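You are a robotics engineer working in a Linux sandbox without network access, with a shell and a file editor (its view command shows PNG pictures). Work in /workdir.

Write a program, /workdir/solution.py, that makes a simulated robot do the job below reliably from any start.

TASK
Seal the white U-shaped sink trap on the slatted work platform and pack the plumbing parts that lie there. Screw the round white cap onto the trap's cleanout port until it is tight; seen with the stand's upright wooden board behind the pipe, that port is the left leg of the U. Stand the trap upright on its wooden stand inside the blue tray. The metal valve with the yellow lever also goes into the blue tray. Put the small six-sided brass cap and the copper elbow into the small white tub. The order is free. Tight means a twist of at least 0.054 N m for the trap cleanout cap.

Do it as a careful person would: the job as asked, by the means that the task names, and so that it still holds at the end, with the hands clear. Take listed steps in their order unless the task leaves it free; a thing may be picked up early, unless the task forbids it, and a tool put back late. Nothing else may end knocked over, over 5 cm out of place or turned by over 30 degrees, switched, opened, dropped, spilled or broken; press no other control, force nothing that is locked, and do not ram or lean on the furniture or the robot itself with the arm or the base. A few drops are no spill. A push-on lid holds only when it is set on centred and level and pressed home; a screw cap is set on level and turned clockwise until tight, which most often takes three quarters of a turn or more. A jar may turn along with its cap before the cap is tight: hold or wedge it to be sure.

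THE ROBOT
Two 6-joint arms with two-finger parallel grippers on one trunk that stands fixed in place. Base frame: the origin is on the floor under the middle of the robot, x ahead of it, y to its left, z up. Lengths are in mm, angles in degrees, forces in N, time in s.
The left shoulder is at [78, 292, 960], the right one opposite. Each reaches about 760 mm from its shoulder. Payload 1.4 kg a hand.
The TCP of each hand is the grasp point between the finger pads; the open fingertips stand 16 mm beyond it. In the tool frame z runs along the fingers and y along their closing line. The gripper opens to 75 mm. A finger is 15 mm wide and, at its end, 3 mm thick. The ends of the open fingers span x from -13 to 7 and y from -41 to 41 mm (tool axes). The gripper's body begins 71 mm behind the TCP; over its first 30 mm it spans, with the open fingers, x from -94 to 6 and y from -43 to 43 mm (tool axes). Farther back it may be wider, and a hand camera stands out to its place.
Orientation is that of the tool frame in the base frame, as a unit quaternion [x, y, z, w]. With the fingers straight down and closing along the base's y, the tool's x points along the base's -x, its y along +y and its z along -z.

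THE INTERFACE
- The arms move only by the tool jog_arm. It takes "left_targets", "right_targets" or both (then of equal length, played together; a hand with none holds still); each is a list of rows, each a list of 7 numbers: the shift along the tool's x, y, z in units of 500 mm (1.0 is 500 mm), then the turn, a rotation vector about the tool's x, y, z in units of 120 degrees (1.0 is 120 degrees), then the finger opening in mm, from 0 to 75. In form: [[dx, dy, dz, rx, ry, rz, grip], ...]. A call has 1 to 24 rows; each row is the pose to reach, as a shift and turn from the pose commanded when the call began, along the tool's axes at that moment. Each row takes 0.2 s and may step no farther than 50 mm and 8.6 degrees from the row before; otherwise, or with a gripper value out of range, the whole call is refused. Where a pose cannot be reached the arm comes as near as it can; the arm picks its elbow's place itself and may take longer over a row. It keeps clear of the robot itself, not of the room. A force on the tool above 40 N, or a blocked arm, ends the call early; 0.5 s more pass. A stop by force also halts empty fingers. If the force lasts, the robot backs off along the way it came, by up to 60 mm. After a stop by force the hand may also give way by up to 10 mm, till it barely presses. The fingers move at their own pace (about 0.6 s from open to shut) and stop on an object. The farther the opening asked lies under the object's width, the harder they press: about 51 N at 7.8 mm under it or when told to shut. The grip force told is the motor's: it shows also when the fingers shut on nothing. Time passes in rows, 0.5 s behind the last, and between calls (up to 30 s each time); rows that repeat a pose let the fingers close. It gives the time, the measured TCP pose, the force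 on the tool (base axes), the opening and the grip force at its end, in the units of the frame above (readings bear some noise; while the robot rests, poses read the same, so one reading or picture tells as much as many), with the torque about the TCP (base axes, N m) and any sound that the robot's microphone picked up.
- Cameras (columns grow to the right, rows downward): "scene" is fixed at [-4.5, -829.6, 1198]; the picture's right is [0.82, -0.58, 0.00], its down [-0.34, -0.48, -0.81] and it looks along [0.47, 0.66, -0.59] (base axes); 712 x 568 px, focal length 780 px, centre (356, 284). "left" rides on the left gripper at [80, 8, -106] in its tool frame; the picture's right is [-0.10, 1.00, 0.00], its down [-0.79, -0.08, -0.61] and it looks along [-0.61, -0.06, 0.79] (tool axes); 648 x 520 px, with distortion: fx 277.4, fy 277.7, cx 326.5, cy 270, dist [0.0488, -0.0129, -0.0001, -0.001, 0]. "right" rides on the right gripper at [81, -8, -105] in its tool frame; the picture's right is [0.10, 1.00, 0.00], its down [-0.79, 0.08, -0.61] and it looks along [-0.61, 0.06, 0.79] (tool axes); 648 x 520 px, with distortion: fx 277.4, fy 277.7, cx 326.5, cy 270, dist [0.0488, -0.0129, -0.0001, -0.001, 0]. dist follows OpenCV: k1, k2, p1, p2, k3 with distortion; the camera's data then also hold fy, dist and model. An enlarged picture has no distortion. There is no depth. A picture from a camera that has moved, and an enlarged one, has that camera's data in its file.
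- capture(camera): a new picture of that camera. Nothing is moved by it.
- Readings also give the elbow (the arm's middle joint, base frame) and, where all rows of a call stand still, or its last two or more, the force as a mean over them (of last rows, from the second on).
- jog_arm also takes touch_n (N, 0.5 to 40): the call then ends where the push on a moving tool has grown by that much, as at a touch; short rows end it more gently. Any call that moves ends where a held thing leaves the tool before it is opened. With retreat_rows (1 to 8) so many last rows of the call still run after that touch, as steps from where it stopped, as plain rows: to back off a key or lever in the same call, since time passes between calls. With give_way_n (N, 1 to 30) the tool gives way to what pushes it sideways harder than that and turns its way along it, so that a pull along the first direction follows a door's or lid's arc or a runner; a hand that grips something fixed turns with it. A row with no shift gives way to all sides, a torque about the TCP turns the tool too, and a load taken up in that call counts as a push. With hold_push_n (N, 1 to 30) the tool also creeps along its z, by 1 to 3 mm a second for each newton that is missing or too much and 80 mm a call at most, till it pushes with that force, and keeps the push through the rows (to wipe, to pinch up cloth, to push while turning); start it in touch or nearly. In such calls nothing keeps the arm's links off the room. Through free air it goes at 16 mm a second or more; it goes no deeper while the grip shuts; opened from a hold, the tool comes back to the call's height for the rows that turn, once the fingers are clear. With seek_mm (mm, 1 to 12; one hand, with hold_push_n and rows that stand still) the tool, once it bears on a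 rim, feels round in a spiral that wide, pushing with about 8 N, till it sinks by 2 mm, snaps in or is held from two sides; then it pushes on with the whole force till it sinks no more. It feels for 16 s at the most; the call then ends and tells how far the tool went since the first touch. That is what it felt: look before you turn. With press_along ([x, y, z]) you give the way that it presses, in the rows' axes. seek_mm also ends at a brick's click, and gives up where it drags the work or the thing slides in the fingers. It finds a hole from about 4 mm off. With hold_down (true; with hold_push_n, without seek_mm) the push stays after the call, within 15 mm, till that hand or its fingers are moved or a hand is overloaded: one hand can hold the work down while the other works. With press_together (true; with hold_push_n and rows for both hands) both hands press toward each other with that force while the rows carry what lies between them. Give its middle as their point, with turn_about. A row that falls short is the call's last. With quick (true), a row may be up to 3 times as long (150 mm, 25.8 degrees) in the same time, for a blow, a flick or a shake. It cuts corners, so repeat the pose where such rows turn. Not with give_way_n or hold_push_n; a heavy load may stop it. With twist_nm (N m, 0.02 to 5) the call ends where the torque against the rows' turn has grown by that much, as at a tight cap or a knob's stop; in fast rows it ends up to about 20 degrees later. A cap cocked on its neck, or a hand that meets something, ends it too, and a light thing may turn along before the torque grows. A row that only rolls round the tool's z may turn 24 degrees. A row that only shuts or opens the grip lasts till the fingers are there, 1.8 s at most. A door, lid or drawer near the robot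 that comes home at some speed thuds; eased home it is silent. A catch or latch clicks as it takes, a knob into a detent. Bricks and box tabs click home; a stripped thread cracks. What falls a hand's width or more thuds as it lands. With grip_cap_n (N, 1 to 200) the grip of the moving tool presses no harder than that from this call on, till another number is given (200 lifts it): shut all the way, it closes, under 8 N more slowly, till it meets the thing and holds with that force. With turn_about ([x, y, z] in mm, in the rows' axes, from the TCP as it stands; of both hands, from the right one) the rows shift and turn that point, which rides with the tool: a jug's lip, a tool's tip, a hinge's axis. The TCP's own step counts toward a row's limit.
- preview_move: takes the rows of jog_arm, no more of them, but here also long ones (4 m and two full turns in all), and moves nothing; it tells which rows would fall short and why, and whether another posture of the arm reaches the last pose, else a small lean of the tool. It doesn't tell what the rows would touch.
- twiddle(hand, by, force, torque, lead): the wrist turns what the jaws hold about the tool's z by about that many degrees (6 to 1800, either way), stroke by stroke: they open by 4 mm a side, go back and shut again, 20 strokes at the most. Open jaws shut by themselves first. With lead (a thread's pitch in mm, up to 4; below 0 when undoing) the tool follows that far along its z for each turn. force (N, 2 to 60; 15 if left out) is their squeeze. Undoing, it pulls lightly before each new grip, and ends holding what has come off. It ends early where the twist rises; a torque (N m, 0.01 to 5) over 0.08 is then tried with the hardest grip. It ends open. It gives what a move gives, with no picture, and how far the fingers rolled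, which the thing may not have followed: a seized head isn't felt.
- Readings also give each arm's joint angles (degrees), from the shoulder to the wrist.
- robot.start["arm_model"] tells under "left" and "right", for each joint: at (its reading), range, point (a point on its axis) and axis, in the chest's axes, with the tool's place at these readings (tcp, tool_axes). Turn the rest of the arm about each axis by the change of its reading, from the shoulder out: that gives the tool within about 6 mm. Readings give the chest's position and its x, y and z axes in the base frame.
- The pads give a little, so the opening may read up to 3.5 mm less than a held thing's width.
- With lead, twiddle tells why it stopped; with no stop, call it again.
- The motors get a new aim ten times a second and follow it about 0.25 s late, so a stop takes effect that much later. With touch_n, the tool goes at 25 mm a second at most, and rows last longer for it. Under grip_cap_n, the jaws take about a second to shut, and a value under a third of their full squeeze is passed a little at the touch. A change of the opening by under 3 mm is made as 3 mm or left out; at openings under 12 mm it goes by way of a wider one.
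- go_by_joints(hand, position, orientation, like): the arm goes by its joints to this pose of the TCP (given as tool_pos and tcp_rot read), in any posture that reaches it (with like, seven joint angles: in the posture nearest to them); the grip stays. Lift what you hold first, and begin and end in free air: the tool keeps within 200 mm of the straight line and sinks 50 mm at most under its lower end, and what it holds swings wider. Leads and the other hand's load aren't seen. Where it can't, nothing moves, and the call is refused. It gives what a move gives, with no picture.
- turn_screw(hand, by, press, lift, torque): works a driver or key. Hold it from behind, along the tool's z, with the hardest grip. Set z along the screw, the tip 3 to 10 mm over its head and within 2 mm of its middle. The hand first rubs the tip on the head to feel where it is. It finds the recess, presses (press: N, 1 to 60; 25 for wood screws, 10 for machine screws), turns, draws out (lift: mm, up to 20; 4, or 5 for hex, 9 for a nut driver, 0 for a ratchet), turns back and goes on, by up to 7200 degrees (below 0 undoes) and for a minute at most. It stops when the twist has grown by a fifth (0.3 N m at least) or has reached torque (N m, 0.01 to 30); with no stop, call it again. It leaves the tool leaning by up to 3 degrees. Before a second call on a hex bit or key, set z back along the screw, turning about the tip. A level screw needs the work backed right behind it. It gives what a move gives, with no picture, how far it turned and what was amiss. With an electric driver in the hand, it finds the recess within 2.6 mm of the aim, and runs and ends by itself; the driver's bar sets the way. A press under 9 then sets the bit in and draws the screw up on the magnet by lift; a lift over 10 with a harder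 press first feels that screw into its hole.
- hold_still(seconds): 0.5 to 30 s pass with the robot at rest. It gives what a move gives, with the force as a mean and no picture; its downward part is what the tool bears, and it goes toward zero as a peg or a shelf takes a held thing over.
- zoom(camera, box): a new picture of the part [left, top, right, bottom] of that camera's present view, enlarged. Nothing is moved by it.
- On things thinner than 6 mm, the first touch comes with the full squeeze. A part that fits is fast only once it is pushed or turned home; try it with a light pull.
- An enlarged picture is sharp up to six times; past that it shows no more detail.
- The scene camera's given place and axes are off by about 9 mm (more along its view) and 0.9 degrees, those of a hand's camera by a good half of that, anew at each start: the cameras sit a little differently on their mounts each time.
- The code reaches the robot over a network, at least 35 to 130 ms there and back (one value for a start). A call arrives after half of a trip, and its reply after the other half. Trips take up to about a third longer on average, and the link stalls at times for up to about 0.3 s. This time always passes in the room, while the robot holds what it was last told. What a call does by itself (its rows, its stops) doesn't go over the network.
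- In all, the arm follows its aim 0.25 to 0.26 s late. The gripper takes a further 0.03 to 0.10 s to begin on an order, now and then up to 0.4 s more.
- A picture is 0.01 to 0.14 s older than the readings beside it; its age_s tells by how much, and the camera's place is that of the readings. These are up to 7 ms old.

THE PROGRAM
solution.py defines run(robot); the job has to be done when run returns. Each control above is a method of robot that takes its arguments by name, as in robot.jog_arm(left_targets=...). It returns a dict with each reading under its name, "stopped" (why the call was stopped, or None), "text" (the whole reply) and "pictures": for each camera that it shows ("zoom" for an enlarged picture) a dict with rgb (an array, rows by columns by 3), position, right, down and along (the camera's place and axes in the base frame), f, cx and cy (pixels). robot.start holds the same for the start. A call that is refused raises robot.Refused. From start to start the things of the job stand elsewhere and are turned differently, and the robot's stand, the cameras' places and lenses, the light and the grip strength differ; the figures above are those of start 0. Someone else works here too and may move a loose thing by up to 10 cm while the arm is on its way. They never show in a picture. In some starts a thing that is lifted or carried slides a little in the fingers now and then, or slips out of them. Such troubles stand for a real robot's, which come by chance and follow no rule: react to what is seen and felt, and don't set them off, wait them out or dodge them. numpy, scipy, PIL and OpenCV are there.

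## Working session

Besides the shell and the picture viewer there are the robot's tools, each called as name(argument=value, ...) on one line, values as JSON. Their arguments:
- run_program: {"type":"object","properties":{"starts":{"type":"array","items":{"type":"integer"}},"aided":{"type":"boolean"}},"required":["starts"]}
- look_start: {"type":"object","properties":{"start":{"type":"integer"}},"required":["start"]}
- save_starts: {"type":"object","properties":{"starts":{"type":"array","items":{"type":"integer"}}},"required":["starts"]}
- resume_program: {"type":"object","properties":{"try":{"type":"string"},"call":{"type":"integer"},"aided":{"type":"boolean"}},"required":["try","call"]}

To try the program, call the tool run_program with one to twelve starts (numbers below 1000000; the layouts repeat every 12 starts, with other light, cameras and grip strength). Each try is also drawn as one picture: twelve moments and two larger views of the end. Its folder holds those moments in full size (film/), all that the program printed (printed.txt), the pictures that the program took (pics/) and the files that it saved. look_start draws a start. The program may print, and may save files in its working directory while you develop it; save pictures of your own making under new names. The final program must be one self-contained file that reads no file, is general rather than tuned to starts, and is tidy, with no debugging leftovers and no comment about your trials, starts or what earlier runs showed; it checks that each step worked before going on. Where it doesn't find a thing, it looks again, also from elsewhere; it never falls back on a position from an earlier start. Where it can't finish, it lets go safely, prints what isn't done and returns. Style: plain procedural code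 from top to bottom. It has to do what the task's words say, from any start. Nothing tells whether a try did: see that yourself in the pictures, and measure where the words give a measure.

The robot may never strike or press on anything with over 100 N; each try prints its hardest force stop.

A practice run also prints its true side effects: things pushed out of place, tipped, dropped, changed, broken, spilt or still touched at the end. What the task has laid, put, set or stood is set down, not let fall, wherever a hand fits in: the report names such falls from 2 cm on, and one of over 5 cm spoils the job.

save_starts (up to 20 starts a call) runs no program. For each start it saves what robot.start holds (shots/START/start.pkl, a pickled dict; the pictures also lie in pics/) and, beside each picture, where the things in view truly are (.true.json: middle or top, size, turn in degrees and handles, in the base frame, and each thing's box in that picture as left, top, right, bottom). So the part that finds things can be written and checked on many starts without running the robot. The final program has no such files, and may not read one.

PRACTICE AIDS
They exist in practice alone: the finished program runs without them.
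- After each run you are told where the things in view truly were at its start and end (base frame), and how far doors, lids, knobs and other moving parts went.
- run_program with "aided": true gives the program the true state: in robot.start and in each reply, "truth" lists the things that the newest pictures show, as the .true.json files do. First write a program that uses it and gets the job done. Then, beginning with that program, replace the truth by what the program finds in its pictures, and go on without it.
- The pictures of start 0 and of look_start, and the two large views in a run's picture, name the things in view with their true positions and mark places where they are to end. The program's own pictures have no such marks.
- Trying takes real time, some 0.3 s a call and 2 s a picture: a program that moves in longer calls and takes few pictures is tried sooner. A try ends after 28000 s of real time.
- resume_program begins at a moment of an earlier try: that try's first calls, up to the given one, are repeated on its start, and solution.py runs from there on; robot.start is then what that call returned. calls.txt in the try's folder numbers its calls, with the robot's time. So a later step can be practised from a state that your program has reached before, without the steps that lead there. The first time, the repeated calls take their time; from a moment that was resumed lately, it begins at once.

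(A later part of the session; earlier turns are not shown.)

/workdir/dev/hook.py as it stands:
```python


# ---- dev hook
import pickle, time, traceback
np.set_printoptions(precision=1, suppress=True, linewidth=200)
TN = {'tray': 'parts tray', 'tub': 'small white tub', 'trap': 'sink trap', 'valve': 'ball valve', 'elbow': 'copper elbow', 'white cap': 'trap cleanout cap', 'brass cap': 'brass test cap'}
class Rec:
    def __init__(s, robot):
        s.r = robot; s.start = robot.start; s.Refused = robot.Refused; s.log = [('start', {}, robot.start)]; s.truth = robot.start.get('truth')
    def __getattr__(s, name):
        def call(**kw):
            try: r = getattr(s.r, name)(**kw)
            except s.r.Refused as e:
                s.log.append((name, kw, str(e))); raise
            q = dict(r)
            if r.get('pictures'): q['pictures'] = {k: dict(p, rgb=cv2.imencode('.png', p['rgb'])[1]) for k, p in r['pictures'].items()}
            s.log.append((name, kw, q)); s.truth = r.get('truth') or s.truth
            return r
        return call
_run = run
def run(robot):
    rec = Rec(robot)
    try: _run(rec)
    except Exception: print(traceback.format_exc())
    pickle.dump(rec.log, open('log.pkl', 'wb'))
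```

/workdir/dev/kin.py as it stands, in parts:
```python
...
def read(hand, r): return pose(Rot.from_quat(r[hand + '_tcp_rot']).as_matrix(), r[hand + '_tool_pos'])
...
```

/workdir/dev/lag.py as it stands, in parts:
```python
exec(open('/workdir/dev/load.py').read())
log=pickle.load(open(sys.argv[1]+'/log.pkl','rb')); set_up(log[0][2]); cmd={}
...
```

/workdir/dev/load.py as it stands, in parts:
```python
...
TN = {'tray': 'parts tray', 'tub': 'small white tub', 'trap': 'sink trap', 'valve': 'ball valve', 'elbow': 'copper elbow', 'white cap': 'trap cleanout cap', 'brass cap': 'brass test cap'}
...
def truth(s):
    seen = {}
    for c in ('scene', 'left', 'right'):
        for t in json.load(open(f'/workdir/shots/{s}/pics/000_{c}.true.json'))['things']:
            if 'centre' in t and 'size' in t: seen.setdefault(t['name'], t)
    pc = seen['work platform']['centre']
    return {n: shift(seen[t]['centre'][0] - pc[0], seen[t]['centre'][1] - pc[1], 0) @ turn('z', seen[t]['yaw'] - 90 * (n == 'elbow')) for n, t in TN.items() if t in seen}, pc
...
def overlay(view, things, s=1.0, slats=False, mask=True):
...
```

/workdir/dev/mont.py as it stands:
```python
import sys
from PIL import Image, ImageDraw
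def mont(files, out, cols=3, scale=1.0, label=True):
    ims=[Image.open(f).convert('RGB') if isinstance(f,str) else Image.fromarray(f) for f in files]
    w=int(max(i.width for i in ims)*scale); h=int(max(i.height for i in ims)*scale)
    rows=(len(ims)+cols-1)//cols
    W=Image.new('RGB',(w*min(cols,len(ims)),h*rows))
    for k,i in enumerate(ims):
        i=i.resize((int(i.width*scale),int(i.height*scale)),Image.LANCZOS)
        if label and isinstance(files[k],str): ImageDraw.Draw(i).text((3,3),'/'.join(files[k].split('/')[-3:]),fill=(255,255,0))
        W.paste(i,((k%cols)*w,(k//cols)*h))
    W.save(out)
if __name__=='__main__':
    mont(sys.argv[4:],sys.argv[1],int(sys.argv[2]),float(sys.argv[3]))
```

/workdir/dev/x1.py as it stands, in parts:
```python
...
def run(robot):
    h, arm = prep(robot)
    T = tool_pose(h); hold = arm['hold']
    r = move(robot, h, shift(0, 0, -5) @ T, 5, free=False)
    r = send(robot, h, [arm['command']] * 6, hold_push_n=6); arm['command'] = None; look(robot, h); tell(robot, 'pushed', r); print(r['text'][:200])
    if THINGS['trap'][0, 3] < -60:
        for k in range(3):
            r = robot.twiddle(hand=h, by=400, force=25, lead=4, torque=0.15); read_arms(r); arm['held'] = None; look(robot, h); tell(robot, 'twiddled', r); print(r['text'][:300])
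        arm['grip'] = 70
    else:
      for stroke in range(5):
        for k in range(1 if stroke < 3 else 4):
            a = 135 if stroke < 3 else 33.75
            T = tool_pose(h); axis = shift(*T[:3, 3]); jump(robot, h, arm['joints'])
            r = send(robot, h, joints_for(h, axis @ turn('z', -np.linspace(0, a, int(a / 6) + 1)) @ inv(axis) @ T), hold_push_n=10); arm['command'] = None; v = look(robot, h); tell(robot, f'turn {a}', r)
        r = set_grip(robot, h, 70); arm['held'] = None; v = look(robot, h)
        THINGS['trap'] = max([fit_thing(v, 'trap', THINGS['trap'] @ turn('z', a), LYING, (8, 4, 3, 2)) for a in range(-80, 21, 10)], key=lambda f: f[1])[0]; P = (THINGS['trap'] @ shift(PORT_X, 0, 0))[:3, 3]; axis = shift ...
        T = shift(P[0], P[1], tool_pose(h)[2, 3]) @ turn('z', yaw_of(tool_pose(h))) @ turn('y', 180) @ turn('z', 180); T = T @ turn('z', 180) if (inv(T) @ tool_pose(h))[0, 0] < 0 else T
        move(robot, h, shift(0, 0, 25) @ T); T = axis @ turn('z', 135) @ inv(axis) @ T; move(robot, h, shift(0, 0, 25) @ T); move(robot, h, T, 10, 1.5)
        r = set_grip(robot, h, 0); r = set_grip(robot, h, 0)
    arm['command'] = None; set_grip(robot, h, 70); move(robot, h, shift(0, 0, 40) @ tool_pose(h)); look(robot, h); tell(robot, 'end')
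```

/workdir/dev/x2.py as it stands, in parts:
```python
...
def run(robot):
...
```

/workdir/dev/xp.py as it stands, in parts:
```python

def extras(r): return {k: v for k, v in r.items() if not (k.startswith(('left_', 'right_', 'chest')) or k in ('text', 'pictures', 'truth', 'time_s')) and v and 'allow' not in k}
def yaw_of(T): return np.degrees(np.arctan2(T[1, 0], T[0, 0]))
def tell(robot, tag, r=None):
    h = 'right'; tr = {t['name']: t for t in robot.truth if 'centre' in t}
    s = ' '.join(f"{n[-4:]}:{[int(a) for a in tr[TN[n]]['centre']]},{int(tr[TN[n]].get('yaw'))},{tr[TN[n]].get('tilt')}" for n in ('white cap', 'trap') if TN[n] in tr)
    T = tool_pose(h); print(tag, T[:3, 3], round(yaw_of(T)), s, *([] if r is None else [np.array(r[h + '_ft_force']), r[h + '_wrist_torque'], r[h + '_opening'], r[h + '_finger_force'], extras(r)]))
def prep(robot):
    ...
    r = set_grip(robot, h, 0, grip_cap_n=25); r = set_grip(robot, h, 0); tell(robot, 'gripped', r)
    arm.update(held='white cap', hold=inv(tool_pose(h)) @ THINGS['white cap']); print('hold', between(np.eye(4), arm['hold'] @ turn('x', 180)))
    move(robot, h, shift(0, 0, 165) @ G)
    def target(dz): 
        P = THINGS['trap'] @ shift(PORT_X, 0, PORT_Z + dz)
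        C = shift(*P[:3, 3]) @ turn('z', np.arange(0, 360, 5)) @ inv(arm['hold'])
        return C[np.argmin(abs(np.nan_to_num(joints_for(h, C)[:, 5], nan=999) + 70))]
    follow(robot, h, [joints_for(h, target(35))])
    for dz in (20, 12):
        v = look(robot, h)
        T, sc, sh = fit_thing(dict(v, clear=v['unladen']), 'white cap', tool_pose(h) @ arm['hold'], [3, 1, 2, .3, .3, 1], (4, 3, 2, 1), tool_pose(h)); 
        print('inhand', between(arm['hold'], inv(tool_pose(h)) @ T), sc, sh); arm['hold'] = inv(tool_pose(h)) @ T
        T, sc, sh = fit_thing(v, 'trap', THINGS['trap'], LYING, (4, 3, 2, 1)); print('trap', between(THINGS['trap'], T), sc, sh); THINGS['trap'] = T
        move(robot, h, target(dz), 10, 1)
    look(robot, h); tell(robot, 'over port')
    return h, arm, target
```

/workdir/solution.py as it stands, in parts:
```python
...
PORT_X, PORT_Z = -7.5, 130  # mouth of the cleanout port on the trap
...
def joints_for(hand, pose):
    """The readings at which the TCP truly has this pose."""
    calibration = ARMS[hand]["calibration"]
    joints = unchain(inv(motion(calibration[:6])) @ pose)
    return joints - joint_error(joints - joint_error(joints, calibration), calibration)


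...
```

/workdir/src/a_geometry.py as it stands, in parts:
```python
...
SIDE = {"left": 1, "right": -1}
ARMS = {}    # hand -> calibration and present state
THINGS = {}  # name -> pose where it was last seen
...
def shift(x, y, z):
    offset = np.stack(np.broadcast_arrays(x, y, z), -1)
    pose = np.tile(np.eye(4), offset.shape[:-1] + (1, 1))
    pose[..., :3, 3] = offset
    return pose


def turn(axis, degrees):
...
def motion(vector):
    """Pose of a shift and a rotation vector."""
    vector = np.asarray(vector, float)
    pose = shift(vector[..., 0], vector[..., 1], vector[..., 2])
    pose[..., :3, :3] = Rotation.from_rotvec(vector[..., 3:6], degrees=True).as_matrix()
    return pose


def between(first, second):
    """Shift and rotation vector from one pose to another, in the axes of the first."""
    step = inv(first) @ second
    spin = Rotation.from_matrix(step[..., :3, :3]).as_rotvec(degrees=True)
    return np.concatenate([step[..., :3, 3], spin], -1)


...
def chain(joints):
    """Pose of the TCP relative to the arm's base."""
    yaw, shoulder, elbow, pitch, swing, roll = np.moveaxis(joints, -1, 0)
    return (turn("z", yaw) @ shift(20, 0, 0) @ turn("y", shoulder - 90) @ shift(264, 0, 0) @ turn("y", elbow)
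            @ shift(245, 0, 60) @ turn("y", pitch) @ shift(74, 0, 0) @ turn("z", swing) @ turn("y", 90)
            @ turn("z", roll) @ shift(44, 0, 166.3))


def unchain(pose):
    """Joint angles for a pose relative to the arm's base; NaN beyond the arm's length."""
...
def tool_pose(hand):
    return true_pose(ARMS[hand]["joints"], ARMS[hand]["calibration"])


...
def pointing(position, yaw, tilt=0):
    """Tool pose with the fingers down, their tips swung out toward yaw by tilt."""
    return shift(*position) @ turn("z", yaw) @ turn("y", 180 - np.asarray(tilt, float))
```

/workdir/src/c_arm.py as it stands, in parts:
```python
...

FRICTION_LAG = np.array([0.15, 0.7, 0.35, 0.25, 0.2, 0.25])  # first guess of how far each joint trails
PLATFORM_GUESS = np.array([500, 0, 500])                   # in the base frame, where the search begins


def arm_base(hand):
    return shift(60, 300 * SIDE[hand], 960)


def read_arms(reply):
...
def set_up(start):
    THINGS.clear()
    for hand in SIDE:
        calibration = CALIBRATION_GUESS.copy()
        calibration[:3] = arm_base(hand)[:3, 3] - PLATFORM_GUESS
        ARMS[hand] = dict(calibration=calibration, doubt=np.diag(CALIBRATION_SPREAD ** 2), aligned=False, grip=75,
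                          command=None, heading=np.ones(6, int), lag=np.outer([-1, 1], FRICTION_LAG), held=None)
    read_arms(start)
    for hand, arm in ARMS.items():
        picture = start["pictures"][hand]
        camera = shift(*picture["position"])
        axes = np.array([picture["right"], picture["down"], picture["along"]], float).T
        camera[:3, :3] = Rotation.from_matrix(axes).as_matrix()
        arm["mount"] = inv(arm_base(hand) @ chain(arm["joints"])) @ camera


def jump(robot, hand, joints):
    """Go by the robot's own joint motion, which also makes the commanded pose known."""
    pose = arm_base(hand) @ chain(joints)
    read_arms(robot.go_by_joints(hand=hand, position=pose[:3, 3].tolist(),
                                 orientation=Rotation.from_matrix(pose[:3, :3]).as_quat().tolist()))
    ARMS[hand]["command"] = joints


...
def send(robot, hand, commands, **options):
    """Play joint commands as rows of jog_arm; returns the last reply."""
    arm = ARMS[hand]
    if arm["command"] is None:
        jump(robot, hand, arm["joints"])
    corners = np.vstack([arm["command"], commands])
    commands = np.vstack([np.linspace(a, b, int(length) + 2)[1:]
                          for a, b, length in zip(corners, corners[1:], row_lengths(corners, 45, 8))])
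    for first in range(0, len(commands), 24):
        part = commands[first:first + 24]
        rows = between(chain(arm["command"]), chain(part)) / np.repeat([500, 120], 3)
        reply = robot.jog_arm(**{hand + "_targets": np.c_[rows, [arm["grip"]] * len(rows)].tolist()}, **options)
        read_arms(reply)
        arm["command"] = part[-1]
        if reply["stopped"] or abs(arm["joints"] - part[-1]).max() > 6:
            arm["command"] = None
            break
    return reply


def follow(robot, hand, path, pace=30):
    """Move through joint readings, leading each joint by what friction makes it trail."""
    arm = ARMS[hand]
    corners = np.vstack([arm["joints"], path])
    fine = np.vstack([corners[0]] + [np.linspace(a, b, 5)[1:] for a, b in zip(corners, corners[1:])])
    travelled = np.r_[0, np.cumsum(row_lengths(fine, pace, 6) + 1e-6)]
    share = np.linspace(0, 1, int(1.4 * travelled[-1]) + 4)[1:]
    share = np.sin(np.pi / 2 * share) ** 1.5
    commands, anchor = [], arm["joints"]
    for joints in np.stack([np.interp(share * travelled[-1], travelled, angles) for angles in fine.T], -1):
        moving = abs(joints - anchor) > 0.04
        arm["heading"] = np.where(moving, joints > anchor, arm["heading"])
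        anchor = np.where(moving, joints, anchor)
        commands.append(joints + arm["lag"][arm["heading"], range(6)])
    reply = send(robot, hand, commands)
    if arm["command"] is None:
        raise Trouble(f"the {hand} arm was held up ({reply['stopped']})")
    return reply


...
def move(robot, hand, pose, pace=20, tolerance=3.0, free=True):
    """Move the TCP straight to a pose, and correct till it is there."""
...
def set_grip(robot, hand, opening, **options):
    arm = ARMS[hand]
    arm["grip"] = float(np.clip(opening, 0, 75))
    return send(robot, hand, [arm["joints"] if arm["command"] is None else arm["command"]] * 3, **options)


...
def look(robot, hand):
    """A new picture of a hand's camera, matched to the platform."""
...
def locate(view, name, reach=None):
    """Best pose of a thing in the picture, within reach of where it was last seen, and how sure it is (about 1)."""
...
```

run_program(starts=[0], aided=true)

```text
start 0: the program ran to its end; ended at 317 s after 217 calls; force stops 0; side effects: none; picture: runs/012_start0/film.png
truly, at the start (base frame, mm): sink trap middle [451.0, -105.0, 565.0], turned -79.0 degrees; parts tray top [581.0, -391.0, 503.0], turned -78.0 degrees; brass test cap middle [356.0, 226.0, 510.0], turned 83.0 degrees; small white tub middle [636.0, 260.0, 525.0], turned 179.0 degrees; copper elbow middle [371.0, 144.0, 512.0], turned -54.0 degrees; ball valve middle [564.0, 124.0, 522.0], turned -19.0 degrees; parts tray middle [581.0, -391.0, 530.0], turned -78.0 degrees; trap cleanout cap middle [420.0, 30.0, 509.0], turned 0.0 degrees; ball valve lever middle [578.0, 119.0, 548.0], turned to 0.0 degrees (shut 90.0, open 0.0); work platform middle [503.0, -51.0, 460.0], turned 90.0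 degrees
truly, at the end (base frame, mm): sink trap middle [444.0, -108.0, 565.0], turned -81.0 degrees; parts tray top [581.0, -391.0, 503.0], turned -78.0 degrees; brass test cap middle [356.0, 226.0, 510.0], turned 83.0 degrees; small white tub middle [636.0, 260.0, 525.0], turned 179.0 degrees; copper elbow middle [371.0, 144.0, 512.0], turned -54.0 degrees; ball valve middle [564.0, 124.0, 522.0], turned -19.0 degrees; parts tray middle [581.0, -391.0, 530.0], turned -78.0 degrees; trap cleanout cap middle [442.0, -102.0, 639.0], turned 80.0 degrees; work platform middle [503.0, -51.0, 460.0], turned 90.0 degrees; ball valve lever middle [578.0, 119.0, 548.0], turned to 0.0 degrees (shut 90.0, open 0.0)
truly, parts that move: ball valve lever turns from 90 (shut) to 0 (open) degrees: 0 at the start, 0 to 0 on the way, 0 at the end
] 0.07 49.2 {}
  open [10.2  7.6  0. ] 35 -81 [442.0, -109.0, 565.0]
405 [16.2 -5.4  0. ] -100 -81 [444.0, -108.0, 565.0] [7.1, 2.0, -0.1] 0.06 49.2 {}
  open [10.2 -5.4  0. ] -100 -81 [444.0, -108.0, 565.0]
427.5 [-0.8 -2.4  0. ] -121 -81 [444.0, -108.0, 565.0] [-4.1, -1.0, 5.9] 0.07 49.2 {}
450.0 [-0.8 -4.4  0. ] -144 -81 [444.0, -108.0, 565.0] [-5.1, -1.9, 5.4] 0.08 49.2 {}
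472.5 [-1.8 -4.4  0. ] -167 -81 [444.0, -108.0, 565.0] [-5.5, -2.6, 4.9] 0.03 49.2 {}
495.0 [-1.8  0.6  0. ] 170 -81 [444.0, -108.0, 565.0] [6.9, 3.2, -0.6] 0.08 49.2 {}
517.5 [-1.8 -0.4  0. ] 148 -81 [444.0, -108.0, 565.0] [-1.2, -1.1, 4.0] 0.07 49.2 {}
540.0 [1.2 2.6 0. ] 126 -81 [444.0, -108.0, 565.0] [7.0, 2.1, 0.7] 0.12 49.2 {}
  open [-3.8  2.6  0. ] 125 -81 [444.0, -108.0, 565.0]
562.5 [-0.8  5.6  0. ] 103 -81 [444.0, -108.0, 565.0] [-0.5, 0.0, 4.0] 0.03 49.2 {}
585.0 [2.2 6.6 0. ] 80 -81 [444.0, -108.0, 565.0] [3.0, 2.5, 2.8] 0.1 49.2 {}
607.5 [2.2 5.6 0. ] 58 -81 [444.0, -108.0, 565.0] [-1.5, -0.9, 3.8] 0.05 49.2 {}
630.0 [8.2 1.6 0. ] 35 -81 [444.0, -108.0, 565.0] [3.9, 2.4, 0.4] 0.05 49.2 {}
652.5 [5.2 1.6 0. ] 13 -81 [444.0, -108.0, 565.0] [4.1, 1.6, -0.7] 0.04 49.2 {}
675.0 [ 6.2 -1.4  0. ] -9 -81 [444.0, -108.0, 565.0] [4.6, 1.6, -0.3] 0.06 49.2 {}
  open [ 4.2 -1.4  0. ] -10 -81 [444.0, -108.0, 565.0]
697.5 [-0.8 -1.4  0. ] -32 -81 [444.0, -108.0, 565.0] [-4.8, -1.9, 4.5] 0.04 49.2 {}
720.0 [2.2 2.6 0. ] -54 -81 [444.0, -108.0, 565.0] [-4.8, -1.6, 4.0] 0.06 49.2 {}
742.5 [-0.8  1.6  0. ] -77 -81 [444.0, -108.0, 565.0] [1.3, 1.8, 1.6] 0.09 49.2 {}
765.0 [4.2 1.6 0. ] -100 -81 [444.0, -108.0, 565.0] [3.9, 2.1, -0.8] 0.06 49.2 {}
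787.5 [ 3.2 -0.4  0. ] -122 -81 [444.0, -108.0, 565.0] [1.6, 1.3, 1.0] 0.07 49.2 {}
810.0 [ 4.2 -0.4  0. ] -144 -81 [444.0, -108.0, 565.0] [4.5, 2.1, 0.8] 0.12 49.2 {}
  open [ 0.2 -0.4  0. ] -145 -81 [444.0, -108.0, 565.0]
832.5 [-1.8  1.6  0. ] -166 -81 [444.0, -108.0, 565.0] [-1.3, 1.6, 5.1] 0.09 49.2 {}
855.0 [3.2 1.6 0. ] 170 -81 [444.0, -108.0, 565.0] [-0.2, 0.5, 4.0] 0.05 49.2 {}
877.5 [-0.8  0.6  0. ] 148 -81 [444.0, -108.0, 565.0] [-5.0, -2.5, 5.1] 0.02 49.2 {}
900.0 [3.2 2.6 0. ] 126 -81 [444.0, -108.0, 565.0] [-2.9, -1.5, 1.5] 0.07 49.2 {}
922.5 [ 2.2 -0.4  0. ] 103 -81 [444.0, -108.0, 565.0] [2.0, 0.3, 0.6] 0.05 49.2 {}
945.0 [3.2 0.6 0. ] 80 -81 [444.0, -108.0, 565.0] [-1.9, -1.0, 1.5] 0.03 49.2 {}
  open [-0.8 -1.4  0. ] 80 -81 [444.0, -108.0, 565.0]
end [-63.7 -40.7 185.8] 148  cap:[442, -102, 639],80,0 trap:[444, -108, 565],-81,0
```

```bash
cd /workdir; head -32 runs/012_start0/printed.txt
```

```text
trap [-51.2 -46.5   0.1] -78 1.02
white cap [-82.9  88.3  -0. ] 0 1.05
trap [-51.2 -48.7   0.3] -79 1.04
white cap [-83.2  86.1  -0. ] 0 1.02
0.9753577709197998
gripped [-82.6  87.6  20.1] -22  cap:[420, 30, 509],0,0 trap:[451, -105, 565],-79,0 [0.7 1.  1.2] [-0.01, 0.06, 0.01] 49.2 22.1 {}
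hold [  0.1   0.3  20.1  -0.1   0.2 -22.4]
inhand [-0.9  0.7 -1.4  0.   0.   0.2] 0.78755665 0.6764705882352942
trap [ 0.5 -0.3  0.2 -0.  -0.1 -0.1] 0.8822837 0.8589108910891089
inhand [-0.7  0.5 -0.9 -0.   0.   0.3] 0.81630534 0.6764705882352942
trap [-0.5  0.1  0.1 -0.   0.1 -0. ] 0.89880514 0.7657430730478589
over port [-50.  -41.  166.2] -78  cap:[452, -99, 655],-55,0 trap:[451, -105, 565],-79,0
off 7 [ 7.4 -1.4 15. ] -> [ 7.4 -1.4  3. ] -55 -79 [451.0, -105.0, 565.0] est [-0.   7.2  0.4]
   lifted [ 4.4 -3.4 12. ] -55 -79 [451.0, -105.0, 565.0]
off 5.5 [ 0.4  3.6 15. ] -> [1.4 4.6 4. ] -55 -79 [451.0, -105.0, 565.0] est [-6.1  2.3  1.6]
   lifted [-1.6  2.6 13. ] -55 -79 [451.0, -105.0, 565.0]
off 4.5 [-6.6 -0.4 15. ] -> [-3.6 -0.4  4. ] -55 -79 [451.0, -105.0, 565.0] est [-2.1 -4.3  0.7]
   lifted [-6.6 -1.4 14. ] -56 -79 [451.0, -105.0, 565.0]
off 3.5 [ 0.4 -4.4 16. ] -> [ 1.4 -3.4  6. ] -55 -79 [451.0, -105.0, 565.0] est [2.7 0.4 3.3]
   lifted [-1.6 -5.4 15. ] -55 -79 [451.0, -105.0, 565.0]
off 2.5 [ 2.4 -1.4 15. ] -> [ 4.4 -0.4  4. ] -55 -79 [451.0, -105.0, 565.0] est [-0.4  4.3  0.7]
   lifted [ 1.4  0.6 15. ] -55 -79 [451.0, -106.0, 565.0]
off 1.5 [-1.6  0.6 16. ] -> [-0.6 -0.4  6. ] -55 -79 [451.0, -105.0, 565.0] est [-1.5 -0.2  1.9]
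   lifted [ 0.2 -0.4  8. ] -55 -81 [442.0, -109.0, 565.0]
off 0 [ 7.2  4.6 18. ] -> [9.2 4.6 6. ] -56 -81 [442.0, -109.0, 565.0] est [-1.2  0.3  1.1]
135 [15.2  4.6  0. ] 170 -81 [442.0, -109.0, 565.0] [3.5, 1.0, -1.6] 0.07 49.2 {}
  open [11.2  3.6  0. ] 169 -81 [442.0, -109.0, 565.0]
270 [13.2  8.6  0. ] 35 -81 [442.0, -109.0, 565.0] [4.5, 2.0, 0.9] 0.07 49.2 {}
  open [10.2  7.6  0. ] 35 -81 [442.0, -109.0, 565.0]
405 [16.2 -5.4  0. ] -100 -81 [444.0, -108.0, 565.0] [7.1, 2.0, -0.1] 0.06 49.2 {}
  open [10.2 -5.4  0. ] -100 -81 [444.0, -108.0, 565.0]
427.5 [-0.8 -2.4  0. ] -121 -81 [444.0, -108.0, 565.0] [-4.1, -1.0, 5.9] 0.07 49.2 {}
```

```bash
cd /workdir; cat > dev/rep.py <<'E'
exec(open('/workdir/dev/load.py').read())
def loadlog(run):
    log = pickle.load(open(f'/workdir/runs/{run}/log.pkl', 'rb'))
    for name, kw, r in log:
        if isinstance(r, dict):
            for p in (r.get('pictures') or {}).values():
                if p['rgb'].ndim < 3: p['rgb'] = cv2.imdecode(p['rgb'], 1)
    return log
def tposes(r, pc):
    out = {}
    for t in r.get('truth') or []:
        for n, tn in TN.items():
            if t['name'] == tn and 'centre' in t:
                out[n] = shift(t['centre'][0] - pc[0], t['centre'][1] - pc[1], t['foot_top_z'][0] - 500) @ turn('z', t['yaw'] - 90 * (n == 'elbow'))
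    return out
def yaw_of(T): return np.degrees(np.arctan2(T[1, 0], T[0, 0]))
def replay(run):
    log = loadlog(run); pc = truth(int(run.split('start')[1]) % 12)[1]
    set_up(log[0][2])
    class R:
        def capture(s, camera): return s.r
    rob = R()
    for i, (name, kw, r) in enumerate(log[1:], 1):
        if not isinstance(r, dict): continue
        if name == 'capture':
            rob.r = r
            yield i, kw['camera'], (lambda: look(rob, kw['camera'])), tposes(r, pc)
        elif name != 'zoom': read_arms(r)
E
cat > dev/r1.py <<'E'
exec(open('/workdir/dev/rep.py').read())
ims = []
for k, (i, h, lk, tr) in enumerate(replay('012_start0')):
    arm = ARMS[h]
    if arm['squeeze'] > 10:
        if not arm['held']: arm['held'] = 'white cap'; arm['hold'] = hold0 if 'hold0' in dir() else inv(TP) @ THINGS['white cap']; hold0 = arm['hold']
    else: arm['held'] = None
    if k == 4: arm['hold'] = hold0 = shift(0,0,20.1) @ turn('x', 180) @ turn('z', -22.4) if 0 else arm['hold']
    TP = tool_pose(h)
    if k == 4: pass
    v = lk()
    if k in (1, 2): THINGS['trap'] = locate(v, 'trap')[0]; THINGS['white cap'] = locate(v, 'white cap')[0]
    if k == 3:
        THINGS['white cap'] = locate(v, 'white cap', 100)[0]
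        TP = THINGS['white cap'] @ shift(0, 0, 20.1) @ inv(turn('x', 180)) ; C = THINGS['white cap'] @ turn('z', 22.5 + 45 * np.arange(8)) @ pointing((0, 0, 20.1), 0)
        TP = C[np.argmin([norm(between(c, tool_pose(h))[3:]) for c in C])]
    if k > 3 and k < 34:
        T, q = locate(v, 'trap', 40); THINGS['trap'] = T
        c = tool_pose(h) @ arm.get('hold')
        print(k, v['aligned'], 'trap err', (T - tr['trap'])[:3, 3], round(yaw_of(T) - yaw_of(tr['trap'])), round(q, 2), 'cap err', (c - tr['white cap'])[:3, 3], arm['held'])
        if k in (7, 23, 24, 25, 26, 27): ims.append(overlay(v, [('trap', T), ('white cap', c)], 1))
for j, im in enumerate(ims): cv2.imwrite(f'/tmp/o{j}.png', im[..., ::-1])
E
python dev/r1.py; python dev/mont.py /tmp/m.png 3 1 /tmp/o[0-5].png
```

```text
4 True trap err [0.65 4.77 0.46] 0 1.04 cap err [ 0.24  4.7  -0.06] white cap
5 True trap err [0.7  5.27 0.55] 0 1.06 cap err [0.47 4.76 0.41] white cap
6 True trap err [0.63 6.82 0.19] 0 1.04 cap err [1.11 7.04 0.09] white cap
7 True trap err [0.61 5.53 0.31] 0 0.98 cap err [ 0.28  5.24 -0.31] white cap
8 True trap err [0.34 7.71 0.17] 1 0.98 cap err [0.99 6.35 0.22] white cap
9 True trap err [0.38 7.59 0.24] 0 0.99 cap err [0.09 7.23 0.39] white cap
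10 True trap err [0.68 7.73 0.41] 0 1.04 cap err [0.4  7.81 0.19] white cap
11 True trap err [0.4  7.46 0.  ] 0 1.04 cap err [0.55 7.6  0.29] white cap
12 True trap err [0.55 7.6  0.2 ] 0 1.03 cap err [0.74 7.93 0.1 ] white cap
13 True trap err [0.8  5.69 0.15] 0 1.03 cap err [ 1.37  5.18 -0.01] white cap
14 True trap err [0.77 7.52 0.18] 0 1.03 cap err [0.16 7.61 0.54] white cap
15 True trap err [0.58 7.64 0.32] 0 1.04 cap err [0.15 7.06 0.72] white cap
16 True trap err [0.63 6.41 0.39] 0 1.0 cap err [ 0.4   6.74 -0.44] white cap
17 True trap err [1.24 6.79 0.58] 0 0.97 cap err [0.64 6.53 0.19] white cap
18 True trap err [0.64 6.8  0.21] 0 0.99 cap err [0.68 7.   0.54] white cap
19 True trap err [0.62 6.03 0.17] 0 1.01 cap err [0.74 5.61 0.34] white cap
20 True trap err [0.55 6.8  0.31] 0 1.04 cap err [ 0.81  6.63 -0.33] white cap
21 True trap err [-0.22  7.6   0.32] 1 1.07 cap err [ 0.27  6.68 -1.34] white cap
22 True trap err [0.02 7.97 0.46] 0 1.05 cap err [ 0.55  6.49 -1.21] white cap
23 True trap err [0.07 7.95 0.65] 0 1.05 cap err [ 0.49  6.99 -1.28] white cap
24 True trap err [0.38 7.85 0.18] 0 1.01 cap err [ 0.43  6.89 -0.69] white cap
25 True trap err [0.58 6.14 0.22] 1 1.02 cap err [ 1.35  4.39 -0.89] white cap
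26 True trap err [0.39 7.69 0.31] 1 1.01 cap err [ 1.06  6.04 -1.1 ] white cap
27 True trap err [0.62 4.85 0.24] 1 1.03 cap err [-0.59  5.52 -1.69] white cap
28 True trap err [0.55 6.73 0.44] 1 0.91 cap err [-2.02  7.63 -1.63] None
29 True trap err [0.69 5.19 0.23] 1 1.02 cap err [ 0.98  4.34 -1.59] white cap
30 True trap err [0.58 6.93 0.4 ] 1 0.88 cap err [-0.44  5.71 -2.39] None
31 True trap err [0.76 6.99 0.55] 0 1.01 cap err [-4.59 10.16 -3.85] white cap
32 True trap err [0.72 8.19 0.27] 0 0.89 cap err [-5.7  11.46 -3.72] None
33 True trap err [0.51 7.04 0.3 ] 0 0.95 cap err [ 2.07 14.42 -3.12] white cap
```

View /tmp/m.png

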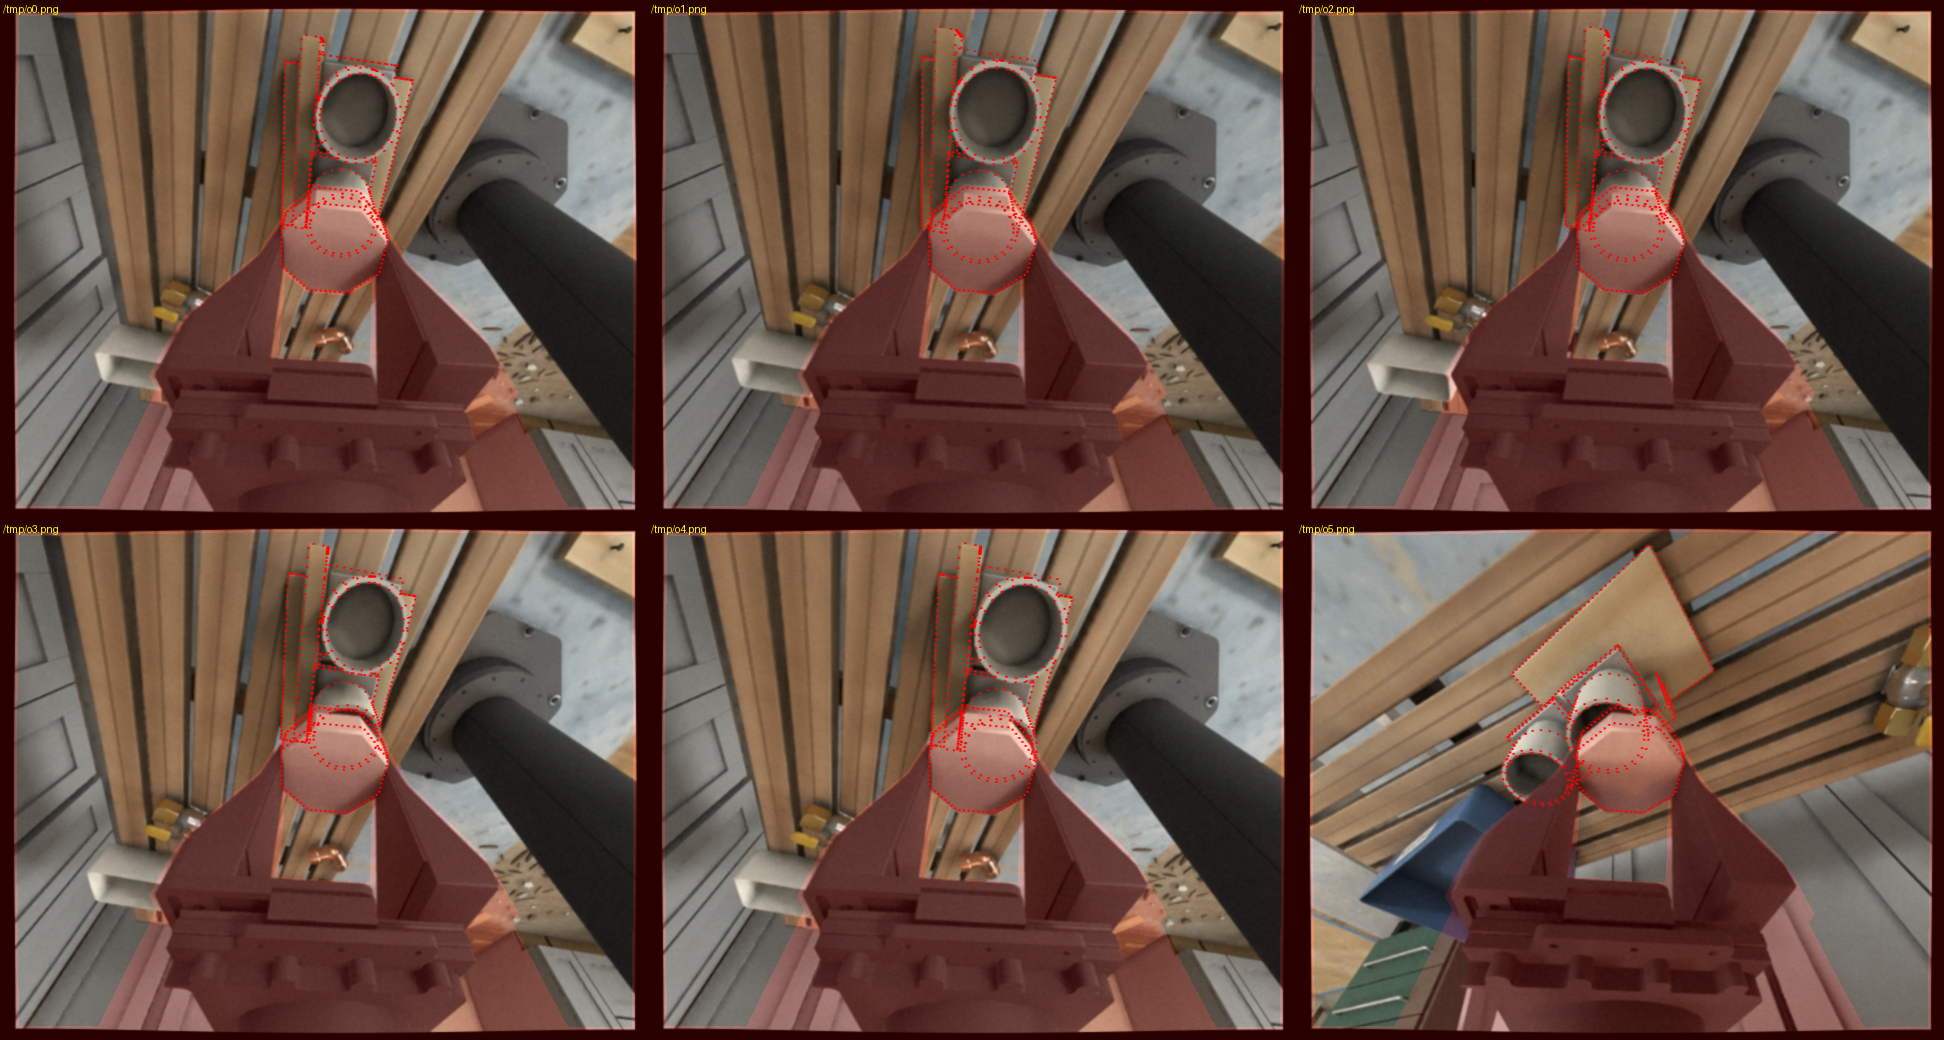

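```bash
cd /workdir; cat > dev/kp.py <<'E'
exec(open('/workdir/dev/rep.py').read())
def jac(q):
    T = chain(q); out = []
    for j in range(6):
        d = between(T, chain(q + 1e-3 * np.eye(6)[j])) / 1e-3
        out.append(np.r_[T[:3, :3] @ d[:3] / 1000 * 57.296, T[:3, :3] @ d[3:]])
    return np.array(out)
rows = []
for run in sys.argv[1:]:
    log = loadlog(run); set_up(log[0][2]); cmd = {}
    for name, kw, r in log[1:]:
        if not isinstance(r, dict) or name in ('capture', 'zoom'): continue
        read_arms(r)
        if name == 'go_by_joints':
            T = shift(*kw['position']); T[:3, :3] = Rotation.from_quat(kw['orientation']).as_matrix(); cmd[kw['hand']] = inv(arm_base(kw['hand'])) @ T
        elif name == 'jog_arm':
            for h in SIDE:
                if h + '_targets' in kw and cmd.get(h) is not None:
                    if r['stopped'] or 'hold_push_n' in kw: cmd[h] = None; continue
                    cmd[h] = cmd[h] @ motion(np.array(kw[h + '_targets'][-1][:6]) * np.repeat([500, 120], 3))
                    q = ARMS[h]['joints']; w = np.r_[r[h + '_ft_force'], r[h + '_wrist_torque']]
                    rows.append(np.r_[unchain(cmd[h]) - q, -jac(q) @ w])
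        else: cmd = {}
R = np.array(rows)
for j in range(6):
    A = np.c_[R[:, j], np.ones(len(R))]; c = np.linalg.lstsq(A, R[:, 6 + j], rcond=None)[0]
    print(j, 'Nm/deg', c.round(3), 'Nm/rad', round(c[0] * 57.3, 1), 'res', (A @ c - R[:, 6 + j]).std().round(3), 'lag sd', R[:, j].std().round(2), 'tau sd', R[:, 6 + j].std().round(2))
E
python dev/kp.py 012_start0; python dev/kp.py 010_start0;  python dev/kp.py 011_start11
```

```text
0 Nm/deg [ 0.82 -0.01] Nm/rad 47.2 res 0.278 lag sd 0.17 tau sd 0.31
1 Nm/deg [0.4  0.22] Nm/rad 22.9 res 0.759 lag sd 0.81 tau sd 0.83
2 Nm/deg [1.29 0.35] Nm/rad 73.8 res 1.05 lag sd 0.39 tau sd 1.17
3 Nm/deg [0.23 0.28] Nm/rad 12.9 res 0.858 lag sd 0.51 tau sd 0.87
4 Nm/deg [0.2  0.02] Nm/rad 11.7 res 0.128 lag sd 0.26 tau sd 0.14
5 Nm/deg [-0.    0.01] Nm/rad -0.2 res 0.128 lag sd 0.37 tau sd 0.13
0 Nm/deg [0.81 0.06] Nm/rad 46.2 res 0.267 lag sd 0.2 tau sd 0.31
1 Nm/deg [0.19 0.11] Nm/rad 10.8 res 0.7 lag sd 0.77 tau sd 0.71
2 Nm/deg [1.44 0.12] Nm/rad 82.4 res 1.151 lag sd 0.41 tau sd 1.3
3 Nm/deg [ 0.2  -0.04] Nm/rad 11.4 res 1.024 lag sd 0.52 tau sd 1.03
4 Nm/deg [0.03 0.03] Nm/rad 1.8 res 0.125 lag sd 0.24 tau sd 0.13
5 Nm/deg [ 0.04 -0.03] Nm/rad 2.2 res 0.138 lag sd 0.29 tau sd 0.14
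0 Nm/deg [0.99 0.03] Nm/rad 56.5 res 0.232 lag sd 0.18 tau sd 0.29
1 Nm/deg [ 0.16 -0.16] Nm/rad 9.3 res 0.493 lag sd 0.59 tau sd 0.5
2 Nm/deg [ 0.59 -0.4 ] Nm/rad 34.1 res 1.081 lag sd 0.36 tau sd 1.1
3 Nm/deg [ 0.43 -0.46] Nm/rad 24.7 res 0.922 lag sd 0.41 tau sd 0.94
4 Nm/deg [-0.22 -0.01] Nm/rad -12.5 res 0.145 lag sd 0.13 tau sd 0.15
5 Nm/deg [ 0.   -0.04] Nm/rad 0.1 res 0.144 lag sd 0.23 tau sd 0.14
```

```bash
cd /workdir; cat > dev/kp2.py <<'E'
exec(open('/workdir/dev/rep.py').read())
def lever(q): return (chain(q + 1e-3 * np.eye(6))[:, 2, 3] - chain(q)[2, 3]) / 1e-3 * 57.3
log = loadlog(sys.argv[1]); set_up(log[0][2]); cmd = {}; n = 0
for i, (name, kw, r) in enumerate(log[1:]):
    if not isinstance(r, dict) or name in ('capture', 'zoom'): continue
    read_arms(r)
    if name == 'go_by_joints':
        T = shift(*kw['position']); T[:3, :3] = Rotation.from_quat(kw['orientation']).as_matrix(); cmd[kw['hand']] = inv(arm_base(kw['hand'])) @ T
    elif name == 'jog_arm':
        for h in SIDE:
            if h + '_targets' in kw and cmd.get(h) is not None:
                cmd[h] = cmd[h] @ motion(np.array(kw[h + '_targets'][-1][:6]) * np.repeat([500, 120], 3))
                q = ARMS[h]['joints']; dz = cmd[h][2, 3] - chain(q)[2, 3]
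                if dz < -5 and log[i + 2][0] == 'capture' and n < 22: n += 1; print(i, unchain(cmd[h]) - q, lever(q).round(), round(dz, 1), round(q[5]))
E
python dev/kp2.py 012_start0
```

```text
73 [ 0.14  1.05 -0.39 -0.4  -0.21  0.19] [   0. -421. -181.    3.  -40.   -2.] -6.3 -69
93 [ 0.14  1.08 -0.79 -0.14 -0.27  0.35] [   0. -421. -181.    4.  -40.   -2.] -5.2 -68
135 [-0.56  1.57 -0.2  -1.19 -0.03  0.54] [   0. -418. -171.   19.  -33.   -1.] -11.3 -47
137 [-0.23  1.65 -0.05 -1.02  0.34  0.45] [   0. -420. -171.   27.  -20.   -1.] -12.5 -26
139 [ 0.01  1.41  0.37 -1.35  0.51  0.47] [   0. -421. -170.   32.   -5.   -0.] -12.2 -6
141 [ 0.01  0.44  0.57 -0.95  0.28  0.45] [   0. -423. -173.   27.   11.    1.] -5.4 14
155 [-0.19  1.47 -0.15 -1.43  0.07  0.21] [   0. -415. -169.   20.  -32.   -1.] -10.7 -47
157 [-0.36  1.38  0.19 -1.28 -0.16  0.25] [   0. -418. -168.   28.  -19.   -1.] -11.1 -26
159 [-0.28  1.42 -0.02 -1.31 -0.06  0.5 ] [   0. -418. -167.   33.   -3.    0.] -11.1 -6
175 [-0.28  1.41 -0.2  -1.46  0.04  0.32] [   0. -415. -168.   21.  -33.   -1.] -10.2 -47
177 [-0.19  1.34  0.14 -0.65  0.06  0.65] [   0. -421. -171.   26.  -19.   -1.] -10.5 -27
179 [-0.29  1.39  0.02 -1.07 -0.26  0.27] [   0. -418. -167.   32.   -4.   -0.] -10.8 -6
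199 [-0.33  1.53 -0.24 -1.48 -0.24  0.47] [   0. -414. -168.   20.  -32.   -1.] -10.8 -47
201 [-0.06  1.36  0.1  -0.66  0.26  0.39] [   0. -420. -171.   26.  -19.   -1.] -10.6 -26
203 [-0.29  1.71 -0.65 -0.91  0.49  0.46] [   0. -416. -166.   33.   -5.   -0.] -11.1 -6
```

```bash
cd /workdir; python - <<'E'
s=open('src/c_arm.py').read()
s=s.replace('''FRICTION_LAG = np.array([0.15, 0.7, 0.35, 0.25, 0.2, 0.25])  # first guess of how far each joint trails
PLATFORM_GUESS = np.array([500, 0, 500])                   # in the base frame, where the search begins
''','''FRICTION_LAG = np.array([0.15, 0.7, 0.35, 0.25, 0.2, 0.25])  # how far each joint trails
STIFFNESS = np.array([80, 80, 80, 10, 10, 10])               # of the joints, in N m per radian
PLATFORM_GUESS = np.array([500, 0, 500])                     # in the base frame, where the search begins
''')
s=s.replace("command=None, heading=np.ones(6, int), lag=np.outer([-1, 1], FRICTION_LAG), held=None)","command=None, heading=np.ones(6), load=0, held=None)")
s=s.replace('''def follow(robot, hand, path, pace=30):
    """Move through joint readings, leading each joint by what friction makes it trail."""''','''def sag(joints):
    """Degrees by which the joints give way to each newton that hangs on the TCP."""
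    levers = np.degrees(chain(joints + 0.01 * np.eye(6))[:, 2, 3] - chain(joints)[2, 3]) / 10
    return np.degrees(levers / STIFFNESS)


def follow(robot, hand, path, pace=30):
    """Move through joint readings, leading each joint by what friction and load make it trail."""''')
s=s.replace('''np.where(moving, joints > anchor, arm["heading"])''','''np.where(moving, np.sign(joints - anchor), arm["heading"])''')
s=s.replace('''commands.append(joints + arm["lag"][arm["heading"], range(6)])''','''commands.append(joints + arm["heading"] * FRICTION_LAG + arm["load"] * sag(joints))''')
open('src/c_arm.py','w').write(s)
s=open('dev/xp.py').read()
i=s.index("    for dz in (20, 12):"); j=s.index("    return h, arm, target")
open('dev/xp.py','w').write(s[:i]+s[j:])
E
cat > dev/x3.py <<'E'
def rel(robot):
    tr = {t['name']: t for t in robot.truth if 'centre' in t}
    c, t = tr[TN['white cap']], tr[TN['trap']]
    P = (shift(*t['centre']) @ turn('z', t['yaw']) @ shift(PORT_X, 0, 65))[:3, 3]
    return np.array(c['centre']) - [0, 0, 9] - P, int(c['yaw']), int(t['yaw']), [int(a) for a in t['centre']], t['tilt']
def run(robot):
    h, arm, target = prep(robot)
    def see():
        v = look(robot, h); THINGS['trap'] = locate(v, 'trap', 40)[0]
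        return (tool_pose(h) @ arm['hold'] - THINGS['trap'] @ shift(PORT_X, 0, PORT_Z))[:3, 3]
    see(); bias = np.zeros(3)
    for attempt in range(4):
        for dz in (24, 18, 13, 9, -3):
            move(robot, h, shift(*-bias) @ target(dz), 3, free=False); off = see()
            if dz < 24 and dz > 0: bias += 0.7 * off * [1, 1, 0]
            print(dz, 'est', off, 'true', *rel(robot))
        if off[2] > 3: break
        move(robot, h, target(30), 5, free=False); see()
    total = 0
    for stroke in range(7):
        T = tool_pose(h)
        T = pointing(T[:3, 3], yaw_of(T @ turn('y', 180))); axis = shift(*T[:3, 3])
        steps = [135] if stroke < 3 else [22.5] * 6
        done = 0; arm['load'] = -4 if stroke < 3 else -8
        for a in steps:
            angles = done + np.linspace(0, a, int(a / 4) + 1); done += a; total += a
            r = follow(robot, h, joints_for(h, axis @ turn('z', -angles) @ inv(axis) @ T)); off = see()
            print(total, round(off[2], 1), *rel(robot), r[h + '_ft_force'], r[h + '_wrist_torque'][2], r[h + '_opening'], extras(r))
            if total > 700: break
        arm['load'] = 0; follow(robot, h, [arm['joints']])
        if total > 700: break
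        set_grip(robot, h, 75); arm['held'] = None; see()
        P = (THINGS['trap'] @ shift(PORT_X, 0, 0))[:3, 3]; axis = shift(P[0], P[1], tool_pose(h)[2, 3])
        T = pointing(axis[:3, 3], yaw_of(tool_pose(h) @ turn('y', 180)))
        path = axis @ turn('z', np.linspace(0, 135, 35)) @ inv(axis) @ T
        r = follow(robot, h, joints_for(h, path)); move(robot, h, path[-1], 10, 1.5)
        set_grip(robot, h, 0); set_grip(robot, h, 0); arm['held'] = 'white cap'
    set_grip(robot, h, 0, grip_cap_n=200); T = tool_pose(h)
    for load, dz in ((0, 30), (0, 40), (0, 30), (3, 40), (3, 30)):
        arm['load'] = load; r = move(robot, h, shift(0, 0, dz) @ T, 8, free=False); look(robot, h)
        print('lift', load, dz, *rel(robot), arm['joints'] - joints_for(h, shift(0, 0, dz) @ T), sag(arm['joints']).round(2) * 10, r[h + '_ft_force'], r[h + '_finger_force'])
    move(robot, h, T, 5, free=False); arm['load'] = 0; follow(robot, h, [arm['joints']]); set_grip(robot, h, 75)
    move(robot, h, shift(0, 0, 40) @ tool_pose(h)); look(robot, h); tell(robot, 'end')
E
cat src/[a-c]_*.py dev/xp.py dev/x3.py dev/hook.py > solution.py; python -c "import solution"
```

```text
(no output)
```

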